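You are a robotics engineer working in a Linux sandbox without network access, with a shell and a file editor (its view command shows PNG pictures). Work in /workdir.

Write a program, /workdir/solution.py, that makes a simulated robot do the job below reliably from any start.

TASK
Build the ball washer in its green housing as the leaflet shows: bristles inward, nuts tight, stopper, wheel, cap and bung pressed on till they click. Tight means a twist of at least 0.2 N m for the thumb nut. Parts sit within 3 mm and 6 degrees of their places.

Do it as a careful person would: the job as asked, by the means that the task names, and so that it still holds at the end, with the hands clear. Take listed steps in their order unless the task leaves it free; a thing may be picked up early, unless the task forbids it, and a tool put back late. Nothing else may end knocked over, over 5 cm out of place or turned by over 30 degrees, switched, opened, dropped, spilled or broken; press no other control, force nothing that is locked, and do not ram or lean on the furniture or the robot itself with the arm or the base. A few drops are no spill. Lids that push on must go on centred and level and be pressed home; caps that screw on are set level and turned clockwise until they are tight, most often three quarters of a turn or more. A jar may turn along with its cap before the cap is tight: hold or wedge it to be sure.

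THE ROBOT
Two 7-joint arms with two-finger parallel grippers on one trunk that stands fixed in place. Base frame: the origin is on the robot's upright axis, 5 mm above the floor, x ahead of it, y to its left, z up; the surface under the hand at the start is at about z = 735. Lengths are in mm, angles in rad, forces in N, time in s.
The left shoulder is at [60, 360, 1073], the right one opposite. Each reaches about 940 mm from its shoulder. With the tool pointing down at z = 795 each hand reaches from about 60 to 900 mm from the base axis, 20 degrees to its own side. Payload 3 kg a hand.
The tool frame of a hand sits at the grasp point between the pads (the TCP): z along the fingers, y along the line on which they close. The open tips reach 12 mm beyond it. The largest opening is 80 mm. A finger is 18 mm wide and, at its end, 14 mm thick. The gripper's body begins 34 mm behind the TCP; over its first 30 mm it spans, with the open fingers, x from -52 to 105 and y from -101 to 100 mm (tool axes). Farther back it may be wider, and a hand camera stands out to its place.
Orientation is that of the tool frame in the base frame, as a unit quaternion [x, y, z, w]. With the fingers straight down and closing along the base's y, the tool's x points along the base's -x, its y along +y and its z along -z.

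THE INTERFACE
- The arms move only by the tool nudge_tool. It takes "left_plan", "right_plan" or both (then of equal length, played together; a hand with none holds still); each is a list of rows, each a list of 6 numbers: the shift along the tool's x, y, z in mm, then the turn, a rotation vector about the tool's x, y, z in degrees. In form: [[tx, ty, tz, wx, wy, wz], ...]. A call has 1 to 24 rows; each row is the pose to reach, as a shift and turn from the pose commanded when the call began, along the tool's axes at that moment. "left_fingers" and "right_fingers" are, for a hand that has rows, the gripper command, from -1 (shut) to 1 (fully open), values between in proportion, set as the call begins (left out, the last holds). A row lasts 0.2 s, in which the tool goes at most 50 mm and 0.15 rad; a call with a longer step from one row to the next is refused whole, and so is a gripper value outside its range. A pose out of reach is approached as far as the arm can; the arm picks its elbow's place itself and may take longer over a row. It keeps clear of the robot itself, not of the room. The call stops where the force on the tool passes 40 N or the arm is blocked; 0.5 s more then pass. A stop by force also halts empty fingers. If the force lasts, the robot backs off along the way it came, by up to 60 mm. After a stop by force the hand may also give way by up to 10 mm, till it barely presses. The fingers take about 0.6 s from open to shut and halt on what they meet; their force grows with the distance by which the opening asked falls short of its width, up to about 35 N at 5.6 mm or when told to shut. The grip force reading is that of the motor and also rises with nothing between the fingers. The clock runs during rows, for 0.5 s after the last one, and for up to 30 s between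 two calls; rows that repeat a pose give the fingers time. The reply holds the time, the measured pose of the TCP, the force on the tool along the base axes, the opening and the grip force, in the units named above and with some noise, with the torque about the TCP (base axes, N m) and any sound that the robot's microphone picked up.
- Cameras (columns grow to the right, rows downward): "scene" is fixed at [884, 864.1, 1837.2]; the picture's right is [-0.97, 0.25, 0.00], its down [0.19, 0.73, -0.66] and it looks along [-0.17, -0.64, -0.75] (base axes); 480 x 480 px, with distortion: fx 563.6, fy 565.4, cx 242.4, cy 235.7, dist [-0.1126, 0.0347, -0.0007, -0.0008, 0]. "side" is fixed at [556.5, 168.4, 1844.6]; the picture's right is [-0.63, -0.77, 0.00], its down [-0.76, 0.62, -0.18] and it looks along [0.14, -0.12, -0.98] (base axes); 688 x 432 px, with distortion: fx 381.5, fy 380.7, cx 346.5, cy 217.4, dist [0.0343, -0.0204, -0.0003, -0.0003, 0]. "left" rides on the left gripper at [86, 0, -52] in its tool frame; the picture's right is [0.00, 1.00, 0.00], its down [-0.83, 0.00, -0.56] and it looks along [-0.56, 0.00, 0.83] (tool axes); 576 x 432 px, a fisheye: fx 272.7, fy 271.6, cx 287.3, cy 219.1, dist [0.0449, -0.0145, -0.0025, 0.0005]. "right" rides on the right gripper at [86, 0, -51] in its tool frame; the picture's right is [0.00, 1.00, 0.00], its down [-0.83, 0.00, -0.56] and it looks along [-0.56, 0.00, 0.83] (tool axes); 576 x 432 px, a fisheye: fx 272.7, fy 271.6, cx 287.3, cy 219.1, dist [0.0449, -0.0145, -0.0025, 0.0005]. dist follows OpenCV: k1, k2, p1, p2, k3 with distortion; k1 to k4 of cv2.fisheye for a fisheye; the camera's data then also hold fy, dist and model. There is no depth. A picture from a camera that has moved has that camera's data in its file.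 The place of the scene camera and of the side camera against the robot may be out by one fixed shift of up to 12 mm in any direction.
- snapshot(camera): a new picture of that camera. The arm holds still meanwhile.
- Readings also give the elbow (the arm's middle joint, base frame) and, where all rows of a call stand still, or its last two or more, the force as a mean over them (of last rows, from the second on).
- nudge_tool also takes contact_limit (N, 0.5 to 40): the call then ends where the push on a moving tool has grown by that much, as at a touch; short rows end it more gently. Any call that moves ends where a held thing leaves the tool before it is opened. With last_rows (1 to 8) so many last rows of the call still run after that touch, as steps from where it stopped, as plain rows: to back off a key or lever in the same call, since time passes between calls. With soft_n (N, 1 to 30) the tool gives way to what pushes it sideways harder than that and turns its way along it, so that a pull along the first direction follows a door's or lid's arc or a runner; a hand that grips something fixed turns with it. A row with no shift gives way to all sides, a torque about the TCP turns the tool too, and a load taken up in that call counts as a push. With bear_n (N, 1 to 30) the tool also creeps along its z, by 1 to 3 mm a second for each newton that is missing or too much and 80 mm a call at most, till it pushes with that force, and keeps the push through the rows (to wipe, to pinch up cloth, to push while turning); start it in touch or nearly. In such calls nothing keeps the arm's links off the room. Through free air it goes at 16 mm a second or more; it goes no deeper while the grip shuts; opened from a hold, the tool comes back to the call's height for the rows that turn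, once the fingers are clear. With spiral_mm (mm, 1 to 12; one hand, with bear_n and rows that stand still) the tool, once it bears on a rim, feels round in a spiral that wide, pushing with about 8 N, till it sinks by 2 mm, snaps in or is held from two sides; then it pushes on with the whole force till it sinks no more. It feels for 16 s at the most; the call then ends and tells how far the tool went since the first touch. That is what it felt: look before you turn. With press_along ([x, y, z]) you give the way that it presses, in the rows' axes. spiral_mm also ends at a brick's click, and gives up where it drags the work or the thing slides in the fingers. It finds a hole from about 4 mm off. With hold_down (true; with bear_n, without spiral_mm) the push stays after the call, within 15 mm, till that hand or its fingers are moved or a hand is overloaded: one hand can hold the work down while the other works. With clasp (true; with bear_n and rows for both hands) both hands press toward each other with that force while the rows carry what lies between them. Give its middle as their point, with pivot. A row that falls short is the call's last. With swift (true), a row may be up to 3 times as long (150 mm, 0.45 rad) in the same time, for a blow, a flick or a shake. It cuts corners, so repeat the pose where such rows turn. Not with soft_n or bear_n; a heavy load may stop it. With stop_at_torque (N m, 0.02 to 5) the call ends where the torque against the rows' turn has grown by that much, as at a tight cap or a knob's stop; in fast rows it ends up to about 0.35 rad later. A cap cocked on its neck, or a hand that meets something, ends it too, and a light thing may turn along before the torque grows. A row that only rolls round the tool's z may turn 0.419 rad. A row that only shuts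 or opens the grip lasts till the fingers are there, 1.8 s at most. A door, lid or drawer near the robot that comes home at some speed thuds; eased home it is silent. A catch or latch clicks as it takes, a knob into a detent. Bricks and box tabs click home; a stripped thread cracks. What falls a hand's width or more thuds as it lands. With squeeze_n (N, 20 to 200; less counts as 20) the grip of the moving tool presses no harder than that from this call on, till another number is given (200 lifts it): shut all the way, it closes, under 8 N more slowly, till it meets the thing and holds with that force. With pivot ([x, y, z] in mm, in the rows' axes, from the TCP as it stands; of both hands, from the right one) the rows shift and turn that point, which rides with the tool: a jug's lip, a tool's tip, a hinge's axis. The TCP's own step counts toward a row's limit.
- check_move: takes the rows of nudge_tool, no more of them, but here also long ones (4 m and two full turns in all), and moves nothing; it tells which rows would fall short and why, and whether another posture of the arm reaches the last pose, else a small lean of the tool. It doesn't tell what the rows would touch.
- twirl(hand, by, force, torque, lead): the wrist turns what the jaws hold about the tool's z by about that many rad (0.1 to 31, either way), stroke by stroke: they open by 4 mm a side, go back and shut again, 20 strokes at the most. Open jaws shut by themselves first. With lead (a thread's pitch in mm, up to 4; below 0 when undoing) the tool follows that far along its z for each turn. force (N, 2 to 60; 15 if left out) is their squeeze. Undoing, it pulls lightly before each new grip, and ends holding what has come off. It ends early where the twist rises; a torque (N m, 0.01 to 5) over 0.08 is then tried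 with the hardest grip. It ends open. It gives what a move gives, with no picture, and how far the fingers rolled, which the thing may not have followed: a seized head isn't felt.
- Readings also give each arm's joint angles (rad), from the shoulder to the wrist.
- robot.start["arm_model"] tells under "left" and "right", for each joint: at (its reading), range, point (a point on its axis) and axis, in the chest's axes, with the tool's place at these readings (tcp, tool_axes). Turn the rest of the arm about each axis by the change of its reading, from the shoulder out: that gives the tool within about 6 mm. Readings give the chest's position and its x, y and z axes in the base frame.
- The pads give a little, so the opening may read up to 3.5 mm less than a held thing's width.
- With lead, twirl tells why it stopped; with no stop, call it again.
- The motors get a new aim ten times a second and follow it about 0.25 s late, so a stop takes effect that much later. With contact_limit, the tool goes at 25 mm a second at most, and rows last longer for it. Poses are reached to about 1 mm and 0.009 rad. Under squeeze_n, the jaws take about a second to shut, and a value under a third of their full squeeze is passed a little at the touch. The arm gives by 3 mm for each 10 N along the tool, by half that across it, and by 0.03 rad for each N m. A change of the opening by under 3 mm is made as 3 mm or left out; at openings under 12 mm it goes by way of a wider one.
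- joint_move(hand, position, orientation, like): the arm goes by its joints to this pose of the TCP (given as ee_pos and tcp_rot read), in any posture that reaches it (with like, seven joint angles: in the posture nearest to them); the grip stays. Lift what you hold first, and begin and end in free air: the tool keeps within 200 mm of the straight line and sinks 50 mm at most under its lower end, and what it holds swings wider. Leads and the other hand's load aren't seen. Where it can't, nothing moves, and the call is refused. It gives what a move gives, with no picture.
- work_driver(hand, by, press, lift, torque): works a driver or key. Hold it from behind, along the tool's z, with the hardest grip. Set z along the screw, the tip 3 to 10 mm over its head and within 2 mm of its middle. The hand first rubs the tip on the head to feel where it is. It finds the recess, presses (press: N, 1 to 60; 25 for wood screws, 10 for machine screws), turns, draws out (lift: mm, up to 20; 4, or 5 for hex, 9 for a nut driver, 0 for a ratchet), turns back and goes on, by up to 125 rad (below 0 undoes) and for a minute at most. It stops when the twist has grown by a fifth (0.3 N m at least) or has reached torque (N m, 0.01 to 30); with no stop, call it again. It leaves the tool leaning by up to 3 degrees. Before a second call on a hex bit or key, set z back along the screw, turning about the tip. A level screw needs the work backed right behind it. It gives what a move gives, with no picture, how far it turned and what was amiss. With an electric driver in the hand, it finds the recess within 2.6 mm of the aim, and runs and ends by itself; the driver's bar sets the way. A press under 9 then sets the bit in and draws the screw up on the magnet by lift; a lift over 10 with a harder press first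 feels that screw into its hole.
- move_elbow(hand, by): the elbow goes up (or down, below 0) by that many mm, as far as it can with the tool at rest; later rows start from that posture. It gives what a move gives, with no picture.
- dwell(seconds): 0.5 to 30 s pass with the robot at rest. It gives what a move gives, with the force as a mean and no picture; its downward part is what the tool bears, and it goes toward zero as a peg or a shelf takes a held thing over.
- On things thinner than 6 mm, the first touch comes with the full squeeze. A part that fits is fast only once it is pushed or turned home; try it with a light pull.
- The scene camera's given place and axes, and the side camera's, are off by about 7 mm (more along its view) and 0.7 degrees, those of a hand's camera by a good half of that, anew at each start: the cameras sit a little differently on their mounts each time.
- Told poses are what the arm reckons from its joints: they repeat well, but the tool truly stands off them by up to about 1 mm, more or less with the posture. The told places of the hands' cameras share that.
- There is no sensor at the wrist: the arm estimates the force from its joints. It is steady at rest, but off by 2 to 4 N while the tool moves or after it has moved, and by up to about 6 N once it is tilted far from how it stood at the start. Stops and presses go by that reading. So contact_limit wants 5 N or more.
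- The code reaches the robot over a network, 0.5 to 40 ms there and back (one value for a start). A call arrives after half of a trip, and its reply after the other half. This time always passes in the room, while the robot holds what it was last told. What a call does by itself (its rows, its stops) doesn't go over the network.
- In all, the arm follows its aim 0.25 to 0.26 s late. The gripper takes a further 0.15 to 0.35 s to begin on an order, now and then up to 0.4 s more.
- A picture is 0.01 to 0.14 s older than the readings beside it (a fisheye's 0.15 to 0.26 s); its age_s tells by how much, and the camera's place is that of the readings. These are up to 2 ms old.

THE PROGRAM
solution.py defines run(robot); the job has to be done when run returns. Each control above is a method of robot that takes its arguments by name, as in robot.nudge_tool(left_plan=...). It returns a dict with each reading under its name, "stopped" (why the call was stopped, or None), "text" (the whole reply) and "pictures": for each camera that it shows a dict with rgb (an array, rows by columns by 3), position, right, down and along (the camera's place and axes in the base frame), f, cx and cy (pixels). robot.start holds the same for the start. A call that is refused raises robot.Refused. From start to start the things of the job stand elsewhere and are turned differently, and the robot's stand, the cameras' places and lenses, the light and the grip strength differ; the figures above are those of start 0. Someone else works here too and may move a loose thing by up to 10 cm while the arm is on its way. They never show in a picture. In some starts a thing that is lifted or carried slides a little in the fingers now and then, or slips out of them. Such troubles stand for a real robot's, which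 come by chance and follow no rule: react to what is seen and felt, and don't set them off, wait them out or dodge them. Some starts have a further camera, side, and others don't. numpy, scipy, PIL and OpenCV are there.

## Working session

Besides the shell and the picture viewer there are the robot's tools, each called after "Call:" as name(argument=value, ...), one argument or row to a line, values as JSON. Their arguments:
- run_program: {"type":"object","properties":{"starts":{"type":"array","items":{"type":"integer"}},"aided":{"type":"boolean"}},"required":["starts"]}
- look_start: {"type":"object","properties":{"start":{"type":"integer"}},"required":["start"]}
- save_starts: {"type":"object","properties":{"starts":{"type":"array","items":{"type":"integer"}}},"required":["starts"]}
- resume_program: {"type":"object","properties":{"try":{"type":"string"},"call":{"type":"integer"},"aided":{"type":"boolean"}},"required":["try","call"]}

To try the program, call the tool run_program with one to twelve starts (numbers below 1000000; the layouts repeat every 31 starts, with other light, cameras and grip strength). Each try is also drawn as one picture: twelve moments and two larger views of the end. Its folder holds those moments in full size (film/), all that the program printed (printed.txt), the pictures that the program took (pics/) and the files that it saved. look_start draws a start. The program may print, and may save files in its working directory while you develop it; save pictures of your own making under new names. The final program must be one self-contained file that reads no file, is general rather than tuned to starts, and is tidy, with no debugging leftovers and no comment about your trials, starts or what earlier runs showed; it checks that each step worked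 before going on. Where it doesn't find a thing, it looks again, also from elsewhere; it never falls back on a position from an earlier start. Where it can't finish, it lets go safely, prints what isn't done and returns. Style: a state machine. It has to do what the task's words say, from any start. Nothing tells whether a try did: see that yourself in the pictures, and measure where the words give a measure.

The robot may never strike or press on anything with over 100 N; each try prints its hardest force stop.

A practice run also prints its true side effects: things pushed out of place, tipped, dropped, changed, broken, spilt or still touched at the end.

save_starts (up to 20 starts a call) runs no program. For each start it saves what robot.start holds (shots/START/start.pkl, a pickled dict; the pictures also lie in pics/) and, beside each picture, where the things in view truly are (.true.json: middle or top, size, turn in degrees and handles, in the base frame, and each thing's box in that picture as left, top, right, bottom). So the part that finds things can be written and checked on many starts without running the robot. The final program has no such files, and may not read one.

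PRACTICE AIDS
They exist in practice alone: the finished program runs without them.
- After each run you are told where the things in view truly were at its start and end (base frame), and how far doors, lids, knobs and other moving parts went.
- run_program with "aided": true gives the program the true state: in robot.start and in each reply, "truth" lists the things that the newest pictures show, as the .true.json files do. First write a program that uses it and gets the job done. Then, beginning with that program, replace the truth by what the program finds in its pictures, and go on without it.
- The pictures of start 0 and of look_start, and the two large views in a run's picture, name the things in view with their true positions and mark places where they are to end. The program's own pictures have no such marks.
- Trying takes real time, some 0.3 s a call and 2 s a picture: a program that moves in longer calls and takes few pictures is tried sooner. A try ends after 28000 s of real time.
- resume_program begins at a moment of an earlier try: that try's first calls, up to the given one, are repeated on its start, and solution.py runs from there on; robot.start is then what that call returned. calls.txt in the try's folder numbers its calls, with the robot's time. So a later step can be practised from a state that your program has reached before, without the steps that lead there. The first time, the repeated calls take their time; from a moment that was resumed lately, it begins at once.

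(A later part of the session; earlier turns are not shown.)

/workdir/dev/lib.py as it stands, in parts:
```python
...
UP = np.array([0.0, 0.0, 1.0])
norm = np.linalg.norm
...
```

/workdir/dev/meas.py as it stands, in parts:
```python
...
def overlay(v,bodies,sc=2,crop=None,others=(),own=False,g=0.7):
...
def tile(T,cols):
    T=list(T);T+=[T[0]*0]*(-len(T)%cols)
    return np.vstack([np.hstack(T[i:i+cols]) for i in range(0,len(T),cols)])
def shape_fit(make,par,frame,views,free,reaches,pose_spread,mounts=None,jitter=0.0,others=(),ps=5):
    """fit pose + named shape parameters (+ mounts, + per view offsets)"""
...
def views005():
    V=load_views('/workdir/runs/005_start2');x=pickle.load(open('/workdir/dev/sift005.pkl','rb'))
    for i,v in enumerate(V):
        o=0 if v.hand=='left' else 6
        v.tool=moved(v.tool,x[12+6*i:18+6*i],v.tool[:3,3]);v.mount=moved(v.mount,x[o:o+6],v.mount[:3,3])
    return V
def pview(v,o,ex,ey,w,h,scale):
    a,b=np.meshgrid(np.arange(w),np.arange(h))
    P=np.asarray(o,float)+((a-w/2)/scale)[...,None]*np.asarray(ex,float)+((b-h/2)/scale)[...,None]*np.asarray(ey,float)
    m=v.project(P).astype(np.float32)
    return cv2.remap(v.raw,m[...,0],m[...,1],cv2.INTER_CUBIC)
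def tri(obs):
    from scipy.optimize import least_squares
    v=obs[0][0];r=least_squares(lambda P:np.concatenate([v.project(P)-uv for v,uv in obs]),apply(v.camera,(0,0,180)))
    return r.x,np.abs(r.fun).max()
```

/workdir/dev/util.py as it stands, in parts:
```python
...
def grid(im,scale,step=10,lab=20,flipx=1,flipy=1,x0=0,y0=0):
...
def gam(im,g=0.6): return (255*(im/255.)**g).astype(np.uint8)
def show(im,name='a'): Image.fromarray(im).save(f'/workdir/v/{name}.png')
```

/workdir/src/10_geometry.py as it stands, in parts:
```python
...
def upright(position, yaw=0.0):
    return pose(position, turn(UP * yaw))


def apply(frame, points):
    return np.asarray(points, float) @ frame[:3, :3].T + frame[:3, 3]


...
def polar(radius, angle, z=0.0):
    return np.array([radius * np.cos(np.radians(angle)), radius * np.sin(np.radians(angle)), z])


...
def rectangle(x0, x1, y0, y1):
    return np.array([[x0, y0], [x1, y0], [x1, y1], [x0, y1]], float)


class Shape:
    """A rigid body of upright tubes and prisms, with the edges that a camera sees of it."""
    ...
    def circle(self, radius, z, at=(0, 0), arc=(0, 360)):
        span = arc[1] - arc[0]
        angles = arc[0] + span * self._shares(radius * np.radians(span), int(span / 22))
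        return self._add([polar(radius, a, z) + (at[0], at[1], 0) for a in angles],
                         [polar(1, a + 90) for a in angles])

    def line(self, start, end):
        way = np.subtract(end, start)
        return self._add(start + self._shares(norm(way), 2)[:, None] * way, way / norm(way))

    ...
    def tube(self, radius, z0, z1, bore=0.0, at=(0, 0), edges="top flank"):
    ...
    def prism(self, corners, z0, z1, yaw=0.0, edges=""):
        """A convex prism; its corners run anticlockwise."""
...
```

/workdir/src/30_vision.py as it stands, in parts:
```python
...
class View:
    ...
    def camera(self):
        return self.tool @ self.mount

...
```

View /workdir/v/a.png

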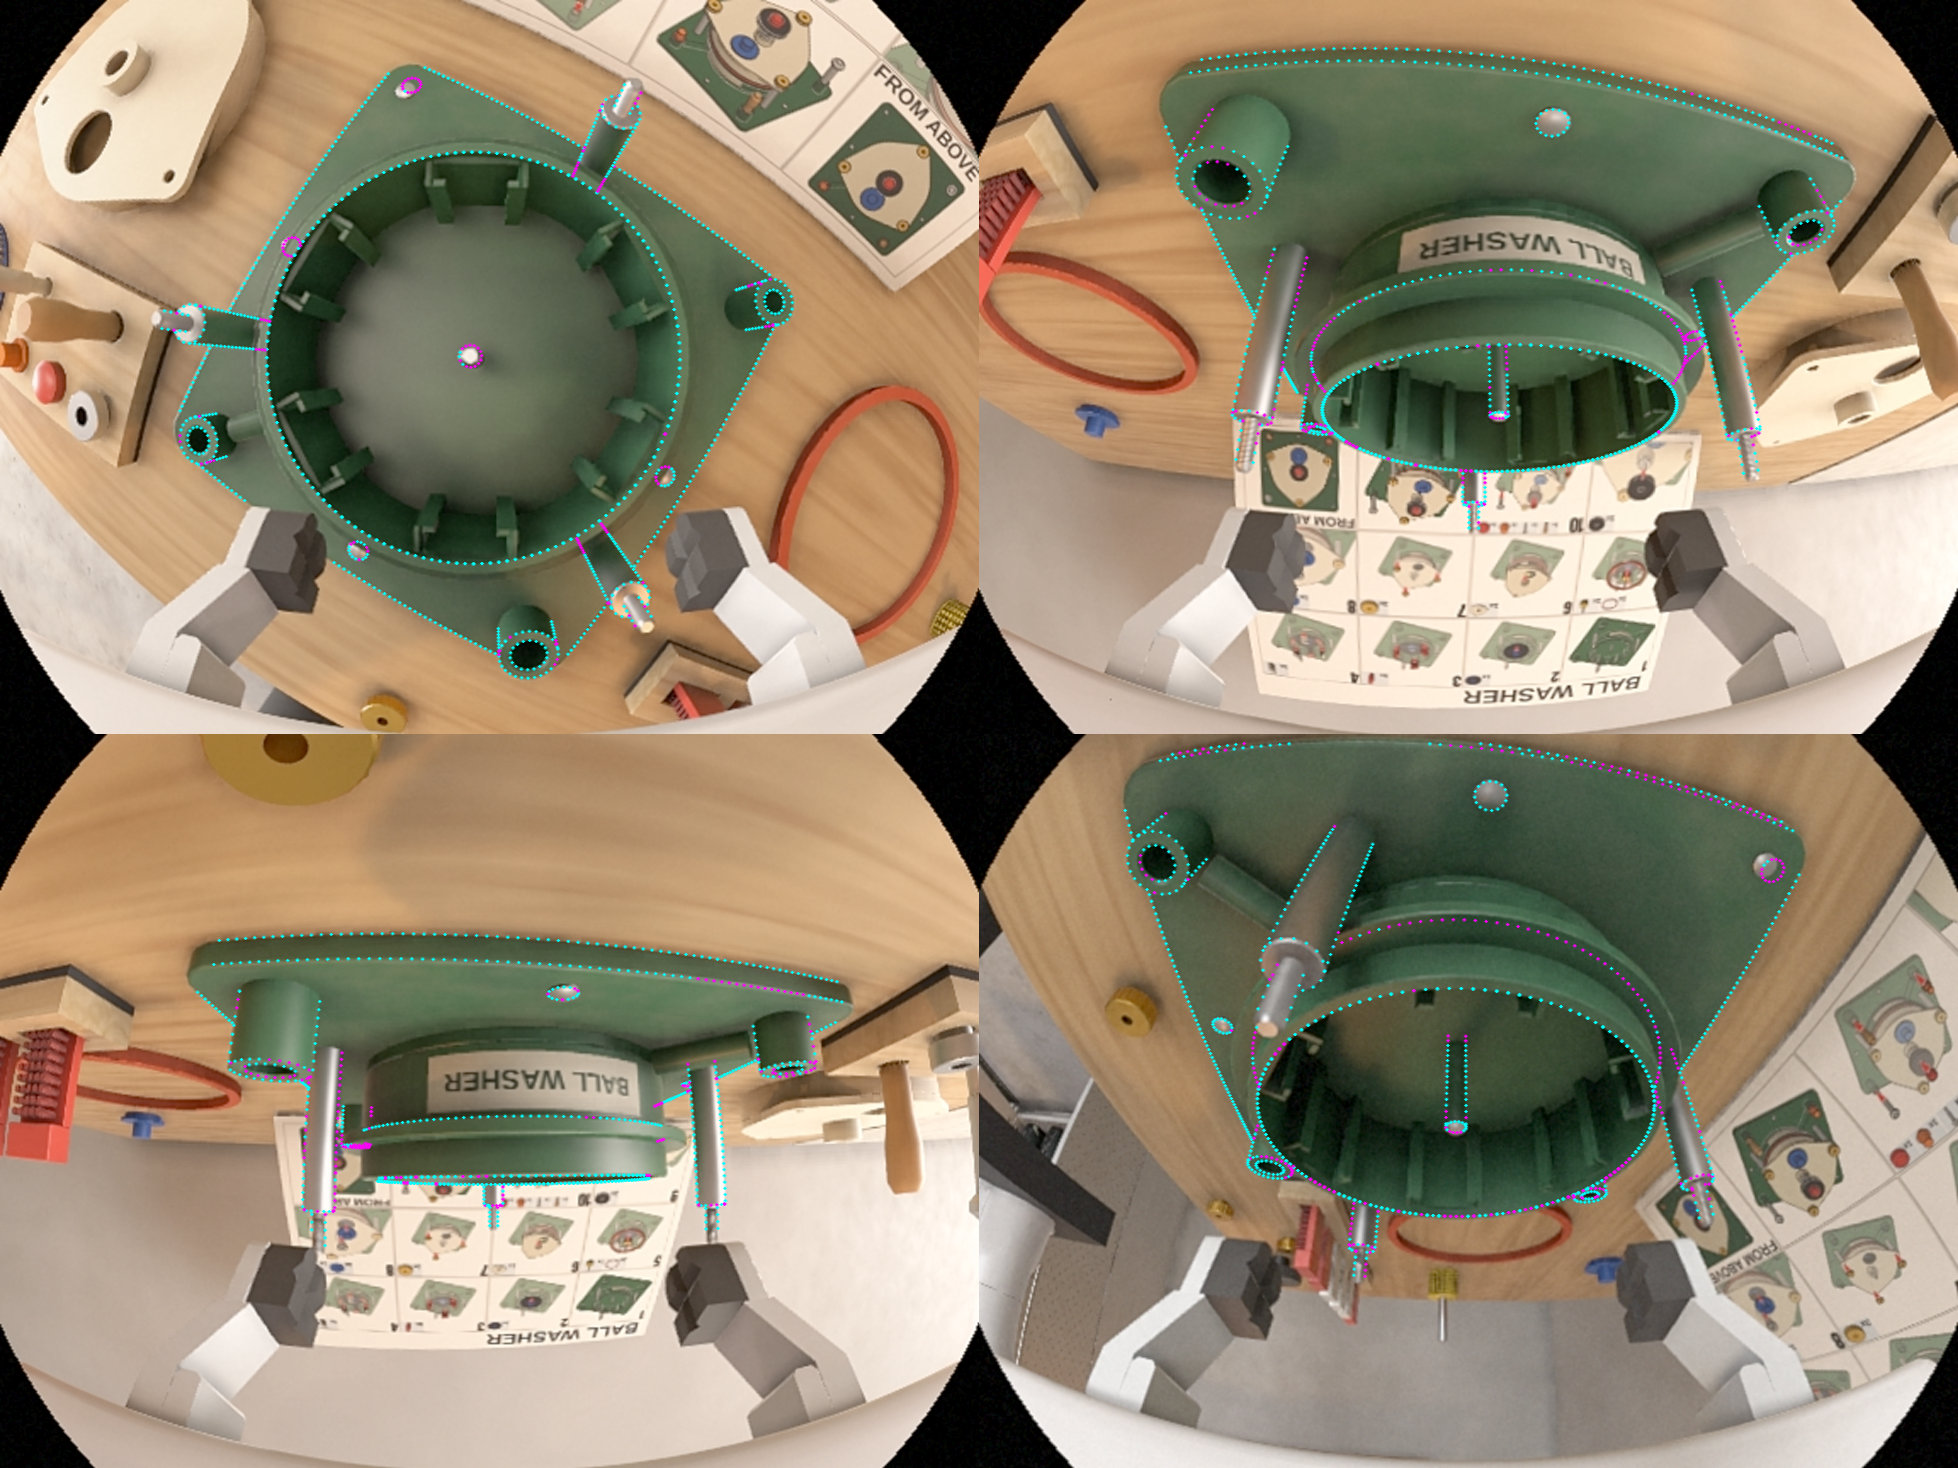

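```bash
cd /workdir/dev && cat > m_side.py <<'E'
from meas import *
V=views005()
def side(i,c,zc,sc=7,w=490,h=490,step=5):
    v=V[i];d=np.array([*c,0])-v.camera[:3,3];d[2]=0;d/=norm(d);ex=np.cross(d,UP)
    return grid(gam(pview(v,(*c,750+zc),ex,-UP,w,h,sc),0.7),sc,step,step*2,flipy=-1,y0=zc)
tr=upright((628,168,750),4)
def uv(k,x,y,cols=3,W=644,Hh=482.5): return np.array([575.5-(x%W)*576/W,431.5-(y%Hh)*432/Hh])
wheel=tri([(V[12],uv(0,966,722)),(V[13],uv(0,1610,686))]);print(wheel)
stop=tri([(V[24],uv(0,369,829)),(V[25],uv(0,919,673)),(V[23],uv(0,1376,381))]);print(stop)
bung=tri([(V[31],uv(0,1699,692)),(V[35],uv(0,1366,1191)),(V[34],uv(0,886,1374))]);print(bung)
cap=tri([(V[31],uv(0,1634,707)),(V[35],uv(0,1325,1195)),(V[34],uv(0,976,1389))]);print(cap)
T=[side(11,(528,-235),10,12),side(13,wheel[0][:2],20,7),side(18,(730,-435),45,5),side(18,(616,-435),35,6),
side(33,bung[0][:2],30,10),side(33,cap[0][:2],30,10),side(33,(628,168),30,10),side(36,(629,386),15,6),
side(33,(672,254),60,4.5),side(33,(677,179),50,6),side(20,stop[0][:2],15,7),side(16,(629,-247),40,7),
]
R2=np.hstack([side(9,(749,-10.7),50,4.5,980,490),side(39,(808,265),25,4.5,980,490)])
show(np.vstack([tile(T,4),R2]))
E
python3 m_side.py
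```

```text
(array([ 530.22098349, -401.59158004,  779.55377015]), np.float64(0.8458583259975399))
(array([ 927.56892831, -404.93461431,  773.83143975]), np.float64(1.2333122702498258))
(array([623.02810632, 261.33713848, 786.02149269]), np.float64(3.5886423053749468))
(array([624.4553693 , 216.4882321 , 778.70264994]), np.float64(2.0487008297346847))
```

View /workdir/v/a.png

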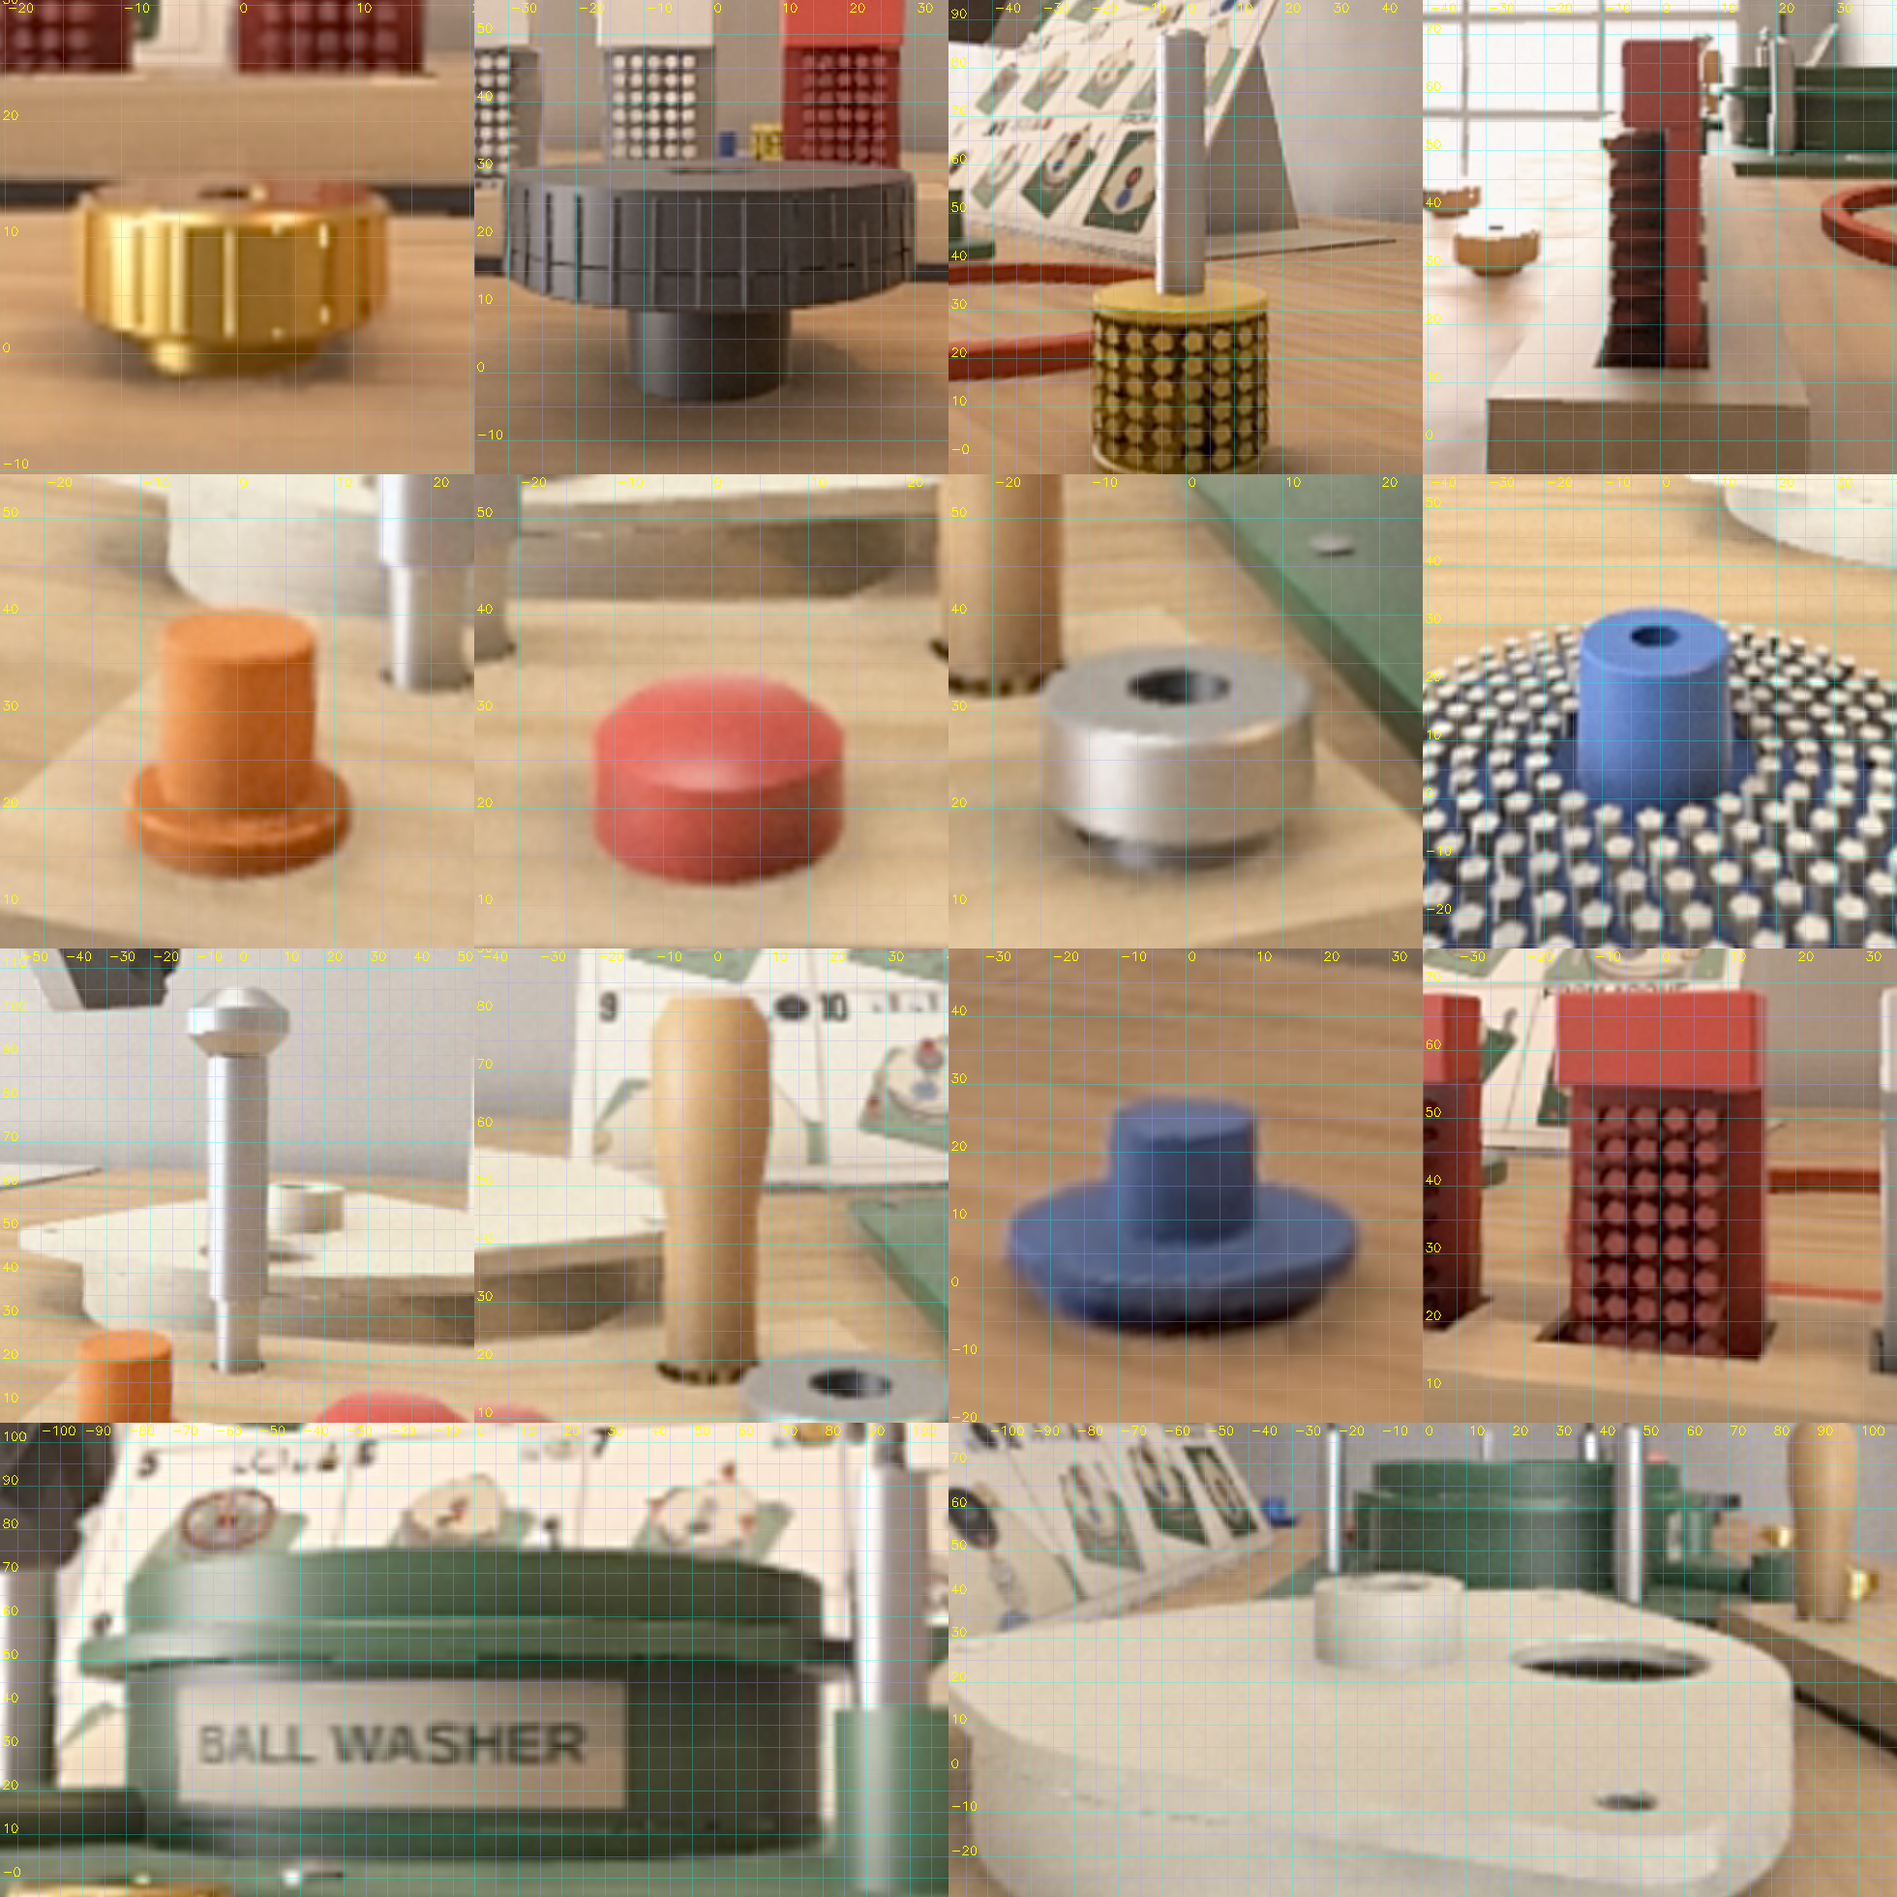

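```bash
cd /workdir/dev && cat > m_parts.py <<'E'
from meas import *
V=views005()
T=[]
def go(name,make,par,xy,idx,yaw=0,z=0,fix=(),sc=4,ys=0.01,reach=(5,4,3,3,2,2,2)):
    print('==',name)
    s,f,p=shape_fit(make,par,upright((*xy,750.2+z),yaw),[V[i] for i in idx],[k for k in par if k not in fix],reach,[5,5,0.01,.01,.01,ys],ps=2,jitter=0.15)
    T.append(overlay(V[idx[0]],[(s,f)],sc,480)); return f
go('nut',lambda r,z0,z1,b,h:Shape(1.5).tube(r,z0,z1,b,edges='top foot flank').tube(h,0,z0,edges='flank'),dict(r=13,z0=4,z1=14,b=3.3,h=7),(528,-235),[10,11,14,17])
go('wheel',lambda r,z0,z1,b,h:Shape(1.5).tube(r,z0,z1,b,edges='top foot flank').tube(h,0,z0,edges='flank'),dict(r=30,z0=14,z1=28,b=7,h=12),(530.5,-401.6),[12,13,11,17,18])
go('rotor',lambda r,z0,z1,h,c:Shape(1.5).tube(r,0,z0).tube(h,z0,z1-2,edges='flank').circle(c,z1),dict(r=18,z0=33,z1=88,h=5,c=3.5),(730,-435),[20,21,18,25,15,14],sc=2.2)
go('stopper',lambda r,z0,z1,h:Shape(1.5).tube(r,z0-2,z0,edges='top').tube(h,z0,z1),dict(r=26,z0=9,z1=25,h=11),(927.5,-405),[24,23,25,20])
go('ring',lambda r,b,z:Shape(3).tube(r,0,z,b,edges='top foot').circle(b,0),dict(r=87,b=79.5,z=9),(769,-281),[22,23,21,14,15,25,20],sc=1.5)
go('floor',lambda r,z0,z1,b,h:Shape(1.5).tube(r,0,z0,edges='foot').tube(h,10,z1,b),dict(r=53,z0=4,z1=28,b=4.3,h=13),(629,386),[36,35,33,34,31],sc=2.2)
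go('bung',lambda r,z0,z1,h,zb:Shape(1.5).tube(r,zb,z0,edges='top foot').tube(h,z0,z1),dict(r=11.5,zb=18,z0=21,z1=38,h=8),(623,261.3),[33,31,32,34,35,36])
go('cap',lambda r,z0,z1:Shape(1.5).tube(r,z0,z1,edges='top foot flank').tube(9,z1,z1+3,edges=''),dict(r=13,z0=18,z1=27),(624.5,216.5),[33,31,32,34,35,36])
go('bush',lambda r,z0,z1,b:Shape(1.5).tube(r,z0,z1,b,edges='top foot flank'),dict(r=14,z0=21,z1=33,b=5.5),(628,168),[33,31,32,34,1,27])
go('post',lambda r,z0,h,c,z1,s:Shape(1.5).tube(s,18,35,edges='flank').tube(h,35,90,edges='flank').tube(r,z0-3,z0,edges='top').circle(c,z1),dict(r=12,z0=100,h=7,c=6,z1=105,s=5),(672,254),[31,33,32,34,36],sc=3)
go('groove',lambda r,h,c,z1:Shape(1.5).tube(h,18,42,edges='flank').tube(r,62,76,edges='flank').circle(c,z1),dict(r=10.5,h=8,c=7,z1=83),(677,179),[31,33,32,34,36,1],sc=3)
def cover(z,zb,rb,bb,fx,fr,sr,sa,hr,sk,a,b,c,d):
    s=Shape(2).tube(rb,z,zb,bb).circle(fr,z,(fx,0)).tube(sk,0,z,edges='foot')
    for k in (0,sa,-sa): s.circle(hr,z,polar(sr,k))
    return s
fc=go('cover',cover,dict(z=30,zb=43,rb=17,bb=10,fx=-50,fr=22.5,sr=99.2,sa=115,hr=4,sk=87,a=0,b=0,c=0,d=0),(817,264),[37,38,31,32,39,1,27],-6,sc=1.8,ys=3,fix='abcd',reach=(8,6,5,4,3,3,2,2))
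def brush(x0,w,z0,z1,xp):
    return Shape(2).prism(rectangle(x0,0,-w,w),z0,z1,edges='top flank').prism(rectangle(xp,0,-w,w),13,z0,edges='flank').prism(rectangle(-14,0,-10,10),13,z0-2).line((x0,-w,z0),(x0,w,z0))
go('brush',brush,dict(x0=-11,w=15,z0=50,z1=64,xp=-5),(636,-247.5),[14,15,16,17,19,22],-4,5,ys=3)
go('brush',brush,dict(x0=-11,w=15,z0=50,z1=64,xp=-5),(623,-435.5),[18,13,20,21,12,15],-4,5,ys=3,sc=3)
go('brush',brush,dict(x0=-11,w=15,z0=50,z1=64,xp=-5),(633,-294.5),[15,14,16,17,19,22],-4,5,ys=3,sc=3)
def rack(w,l,z): return Shape(3).prism(rectangle(-w,w,-l,l),0,z,edges='top')
go('rack',rack,dict(w=18,l=149,z=18),(624.5,-317.5),[14,15,16,17,19,18,21,12],-4,0,ys=3,sc=1,reach=(8,6,5,4,3,3,2,2))
f=upright((749,-10.75,750.2),-5.53)
a=grid(gam(pview(V[1],apply(f,(0,66,56)),-f[:3,1],-f[:3,0],480,480,10),0.5),10,2,10,flipx=-1,flipy=-1,x0=66)
b=grid(gam(pview(V[5],apply(f,(0,66,56)),-f[:3,1],-f[:3,0],480,480,10),0.4),10,2,10,flipx=-1,flipy=-1,x0=66)
c=grid(pview(V[37],apply(fc,(10,-50,30)),fc[:3,0],-fc[:3,1],960,480,4.4),4.4,5,20,flipy=-1,x0=10,y0=-50)
show(np.vstack([tile(T,4),np.hstack([a,b,c])]))
E
python3 m_parts.py
```

```text
== nut
support [0.72, 0.54, 0.94, 0.79] med 0.55
pose [ 527.49 -234.71  750.2 ] -0.0 0.0 {'r': 13.09, 'z0': 4.0, 'z1': 12.53, 'b': 3.25, 'h': 6.88}
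== wheel
support [0.15, 0.66, 0.89, 0.76, 0.74] med 0.65
pose [ 529.23 -401.78  750.2 ] -0.0 0.0 {'r': 29.02, 'z0': 16.13, 'z1': 29.54, 'b': 6.92, 'h': 11.51}
== rotor
support [0.76, 0.91, 0.79, 0.84, 0.63, 0.73] med 0.36
pose [ 729.36 -434.36  750.2 ] -0.0 0.0 {'r': 18.01, 'z0': 33.26, 'z1': 87.78, 'h': 4.98, 'c': 3.44}
== stopper
support [0.99, 0.72, 0.87, 0.82] med 0.26
pose [ 927.19 -405.09  750.2 ] 0.0 0.0 {'r': 26.0, 'z0': 8.57, 'z1': 24.81, 'h': 10.96}
== ring
support [0.95, 0.9, 0.98, 0.94, 0.82, 0.97, 0.8] med 0.16
pose [ 768.98 -280.73  750.2 ] -0.0 0.0 {'r': 86.54, 'b': 78.45, 'z': 8.5}
== floor
support [0.84, 0.94, 0.86, 0.79, 0.84] med 0.25
pose [629.09 386.78 750.2 ] -0.0 0.0 {'r': 52.71, 'z0': 4.0, 'z1': 27.48, 'b': 4.15, 'h': 12.66}
== bung
support [0.86, 0.96, 0.72, 0.86, 0.68, 0.75] med 0.35
pose [621.59 260.53 750.2 ] 0.0 0.0 {'r': 11.32, 'zb': 18.89, 'z0': 21.9, 'z1': 38.43, 'h': 7.74}
== cap
support [0.96, 1.0, 0.97, 0.97, 0.97, 0.83] med 0.14
pose [624.43 215.82 750.2 ] 0.0 0.0 {'r': 12.85, 'z0': 18.67, 'z1': 27.54}
== bush
support [0.8, 0.93, 0.79, 0.81, 0.87, nan] med 0.31
pose [627.69 168.88 750.2 ] -0.0 0.0 {'r': 13.4, 'z0': 22.53, 'z1': 32.43, 'b': 5.18}
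== post
support [0.89, 0.83, 0.64, 0.63, 0.56] med 0.41
pose [672.08 253.85 750.2 ] -0.0 0.0 {'r': 11.99, 'z0': 99.58, 'h': 6.74, 'c': 5.92, 'z1': 104.81, 's': 4.75}
== groove
support [0.69, 0.84, 0.72, 0.78, 0.75, 0.85] med 0.22
pose [677.1  179.12 750.2 ] -0.0 0.0 {'r': 10.4, 'h': 7.84, 'c': 6.88, 'z1': 82.35}
== cover
support [0.98, 0.79, 0.75, 0.54, 0.79, 0.79, 0.73] med 0.32
pose [815.75 264.62 750.2 ] -5.53 0.0 {'z': 25.52, 'zb': 41.76, 'rb': 16.98, 'bb': 9.21, 'fx': -49.97, 'fr': 21.96, 'sr': 99.02, 'sa': 114.97, 'hr': 3.78, 'sk': 86.89}
== brush
support [0.95, 0.73, 0.79, 0.87, 0.89, 0.77] med 0.33
pose [ 636.15 -247.77  755.2 ] -4.11 0.0 {'x0': -11.48, 'w': 14.86, 'z0': 49.75, 'z1': 63.02, 'xp': -5.32}
== brush
support [0.74, 0.83, 0.78, 0.75, 0.92, 0.29] med 0.38
pose [ 623.01 -435.06  755.2 ] -4.22 0.0 {'x0': -11.5, 'w': 14.76, 'z0': 49.77, 'z1': 63.63, 'xp': -5.0}
== brush
support [0.7, 0.78, 0.71, 0.84, 0.89, 0.75] med 0.29
pose [ 633.08 -294.56  755.2 ] -3.92 0.0 {'x0': -11.45, 'w': 14.82, 'z0': 49.46, 'z1': 63.37, 'xp': -4.58}
== rack
support [0.94, 0.54, 0.61, 0.55, 0.58, 0.55, 0.63, 0.53] med 0.27
pose [ 624.36 -317.43  750.2 ] -3.97 0.0 {'w': 22.11, 'l': 145.05, 'z': 18.36}/workdir/dev/meas.py:65: RuntimeWarning: Mean of empty slice.
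  print('support',[round(float(m.agreeing().mean()),2) for m in M],'med',np.round(np.median(np.abs(err(x))),2))
numpy/_core/_methods.py:144: RuntimeWarning: invalid value encountered in scalar divide
  ret = ret.dtype.type(ret / rcount)
```

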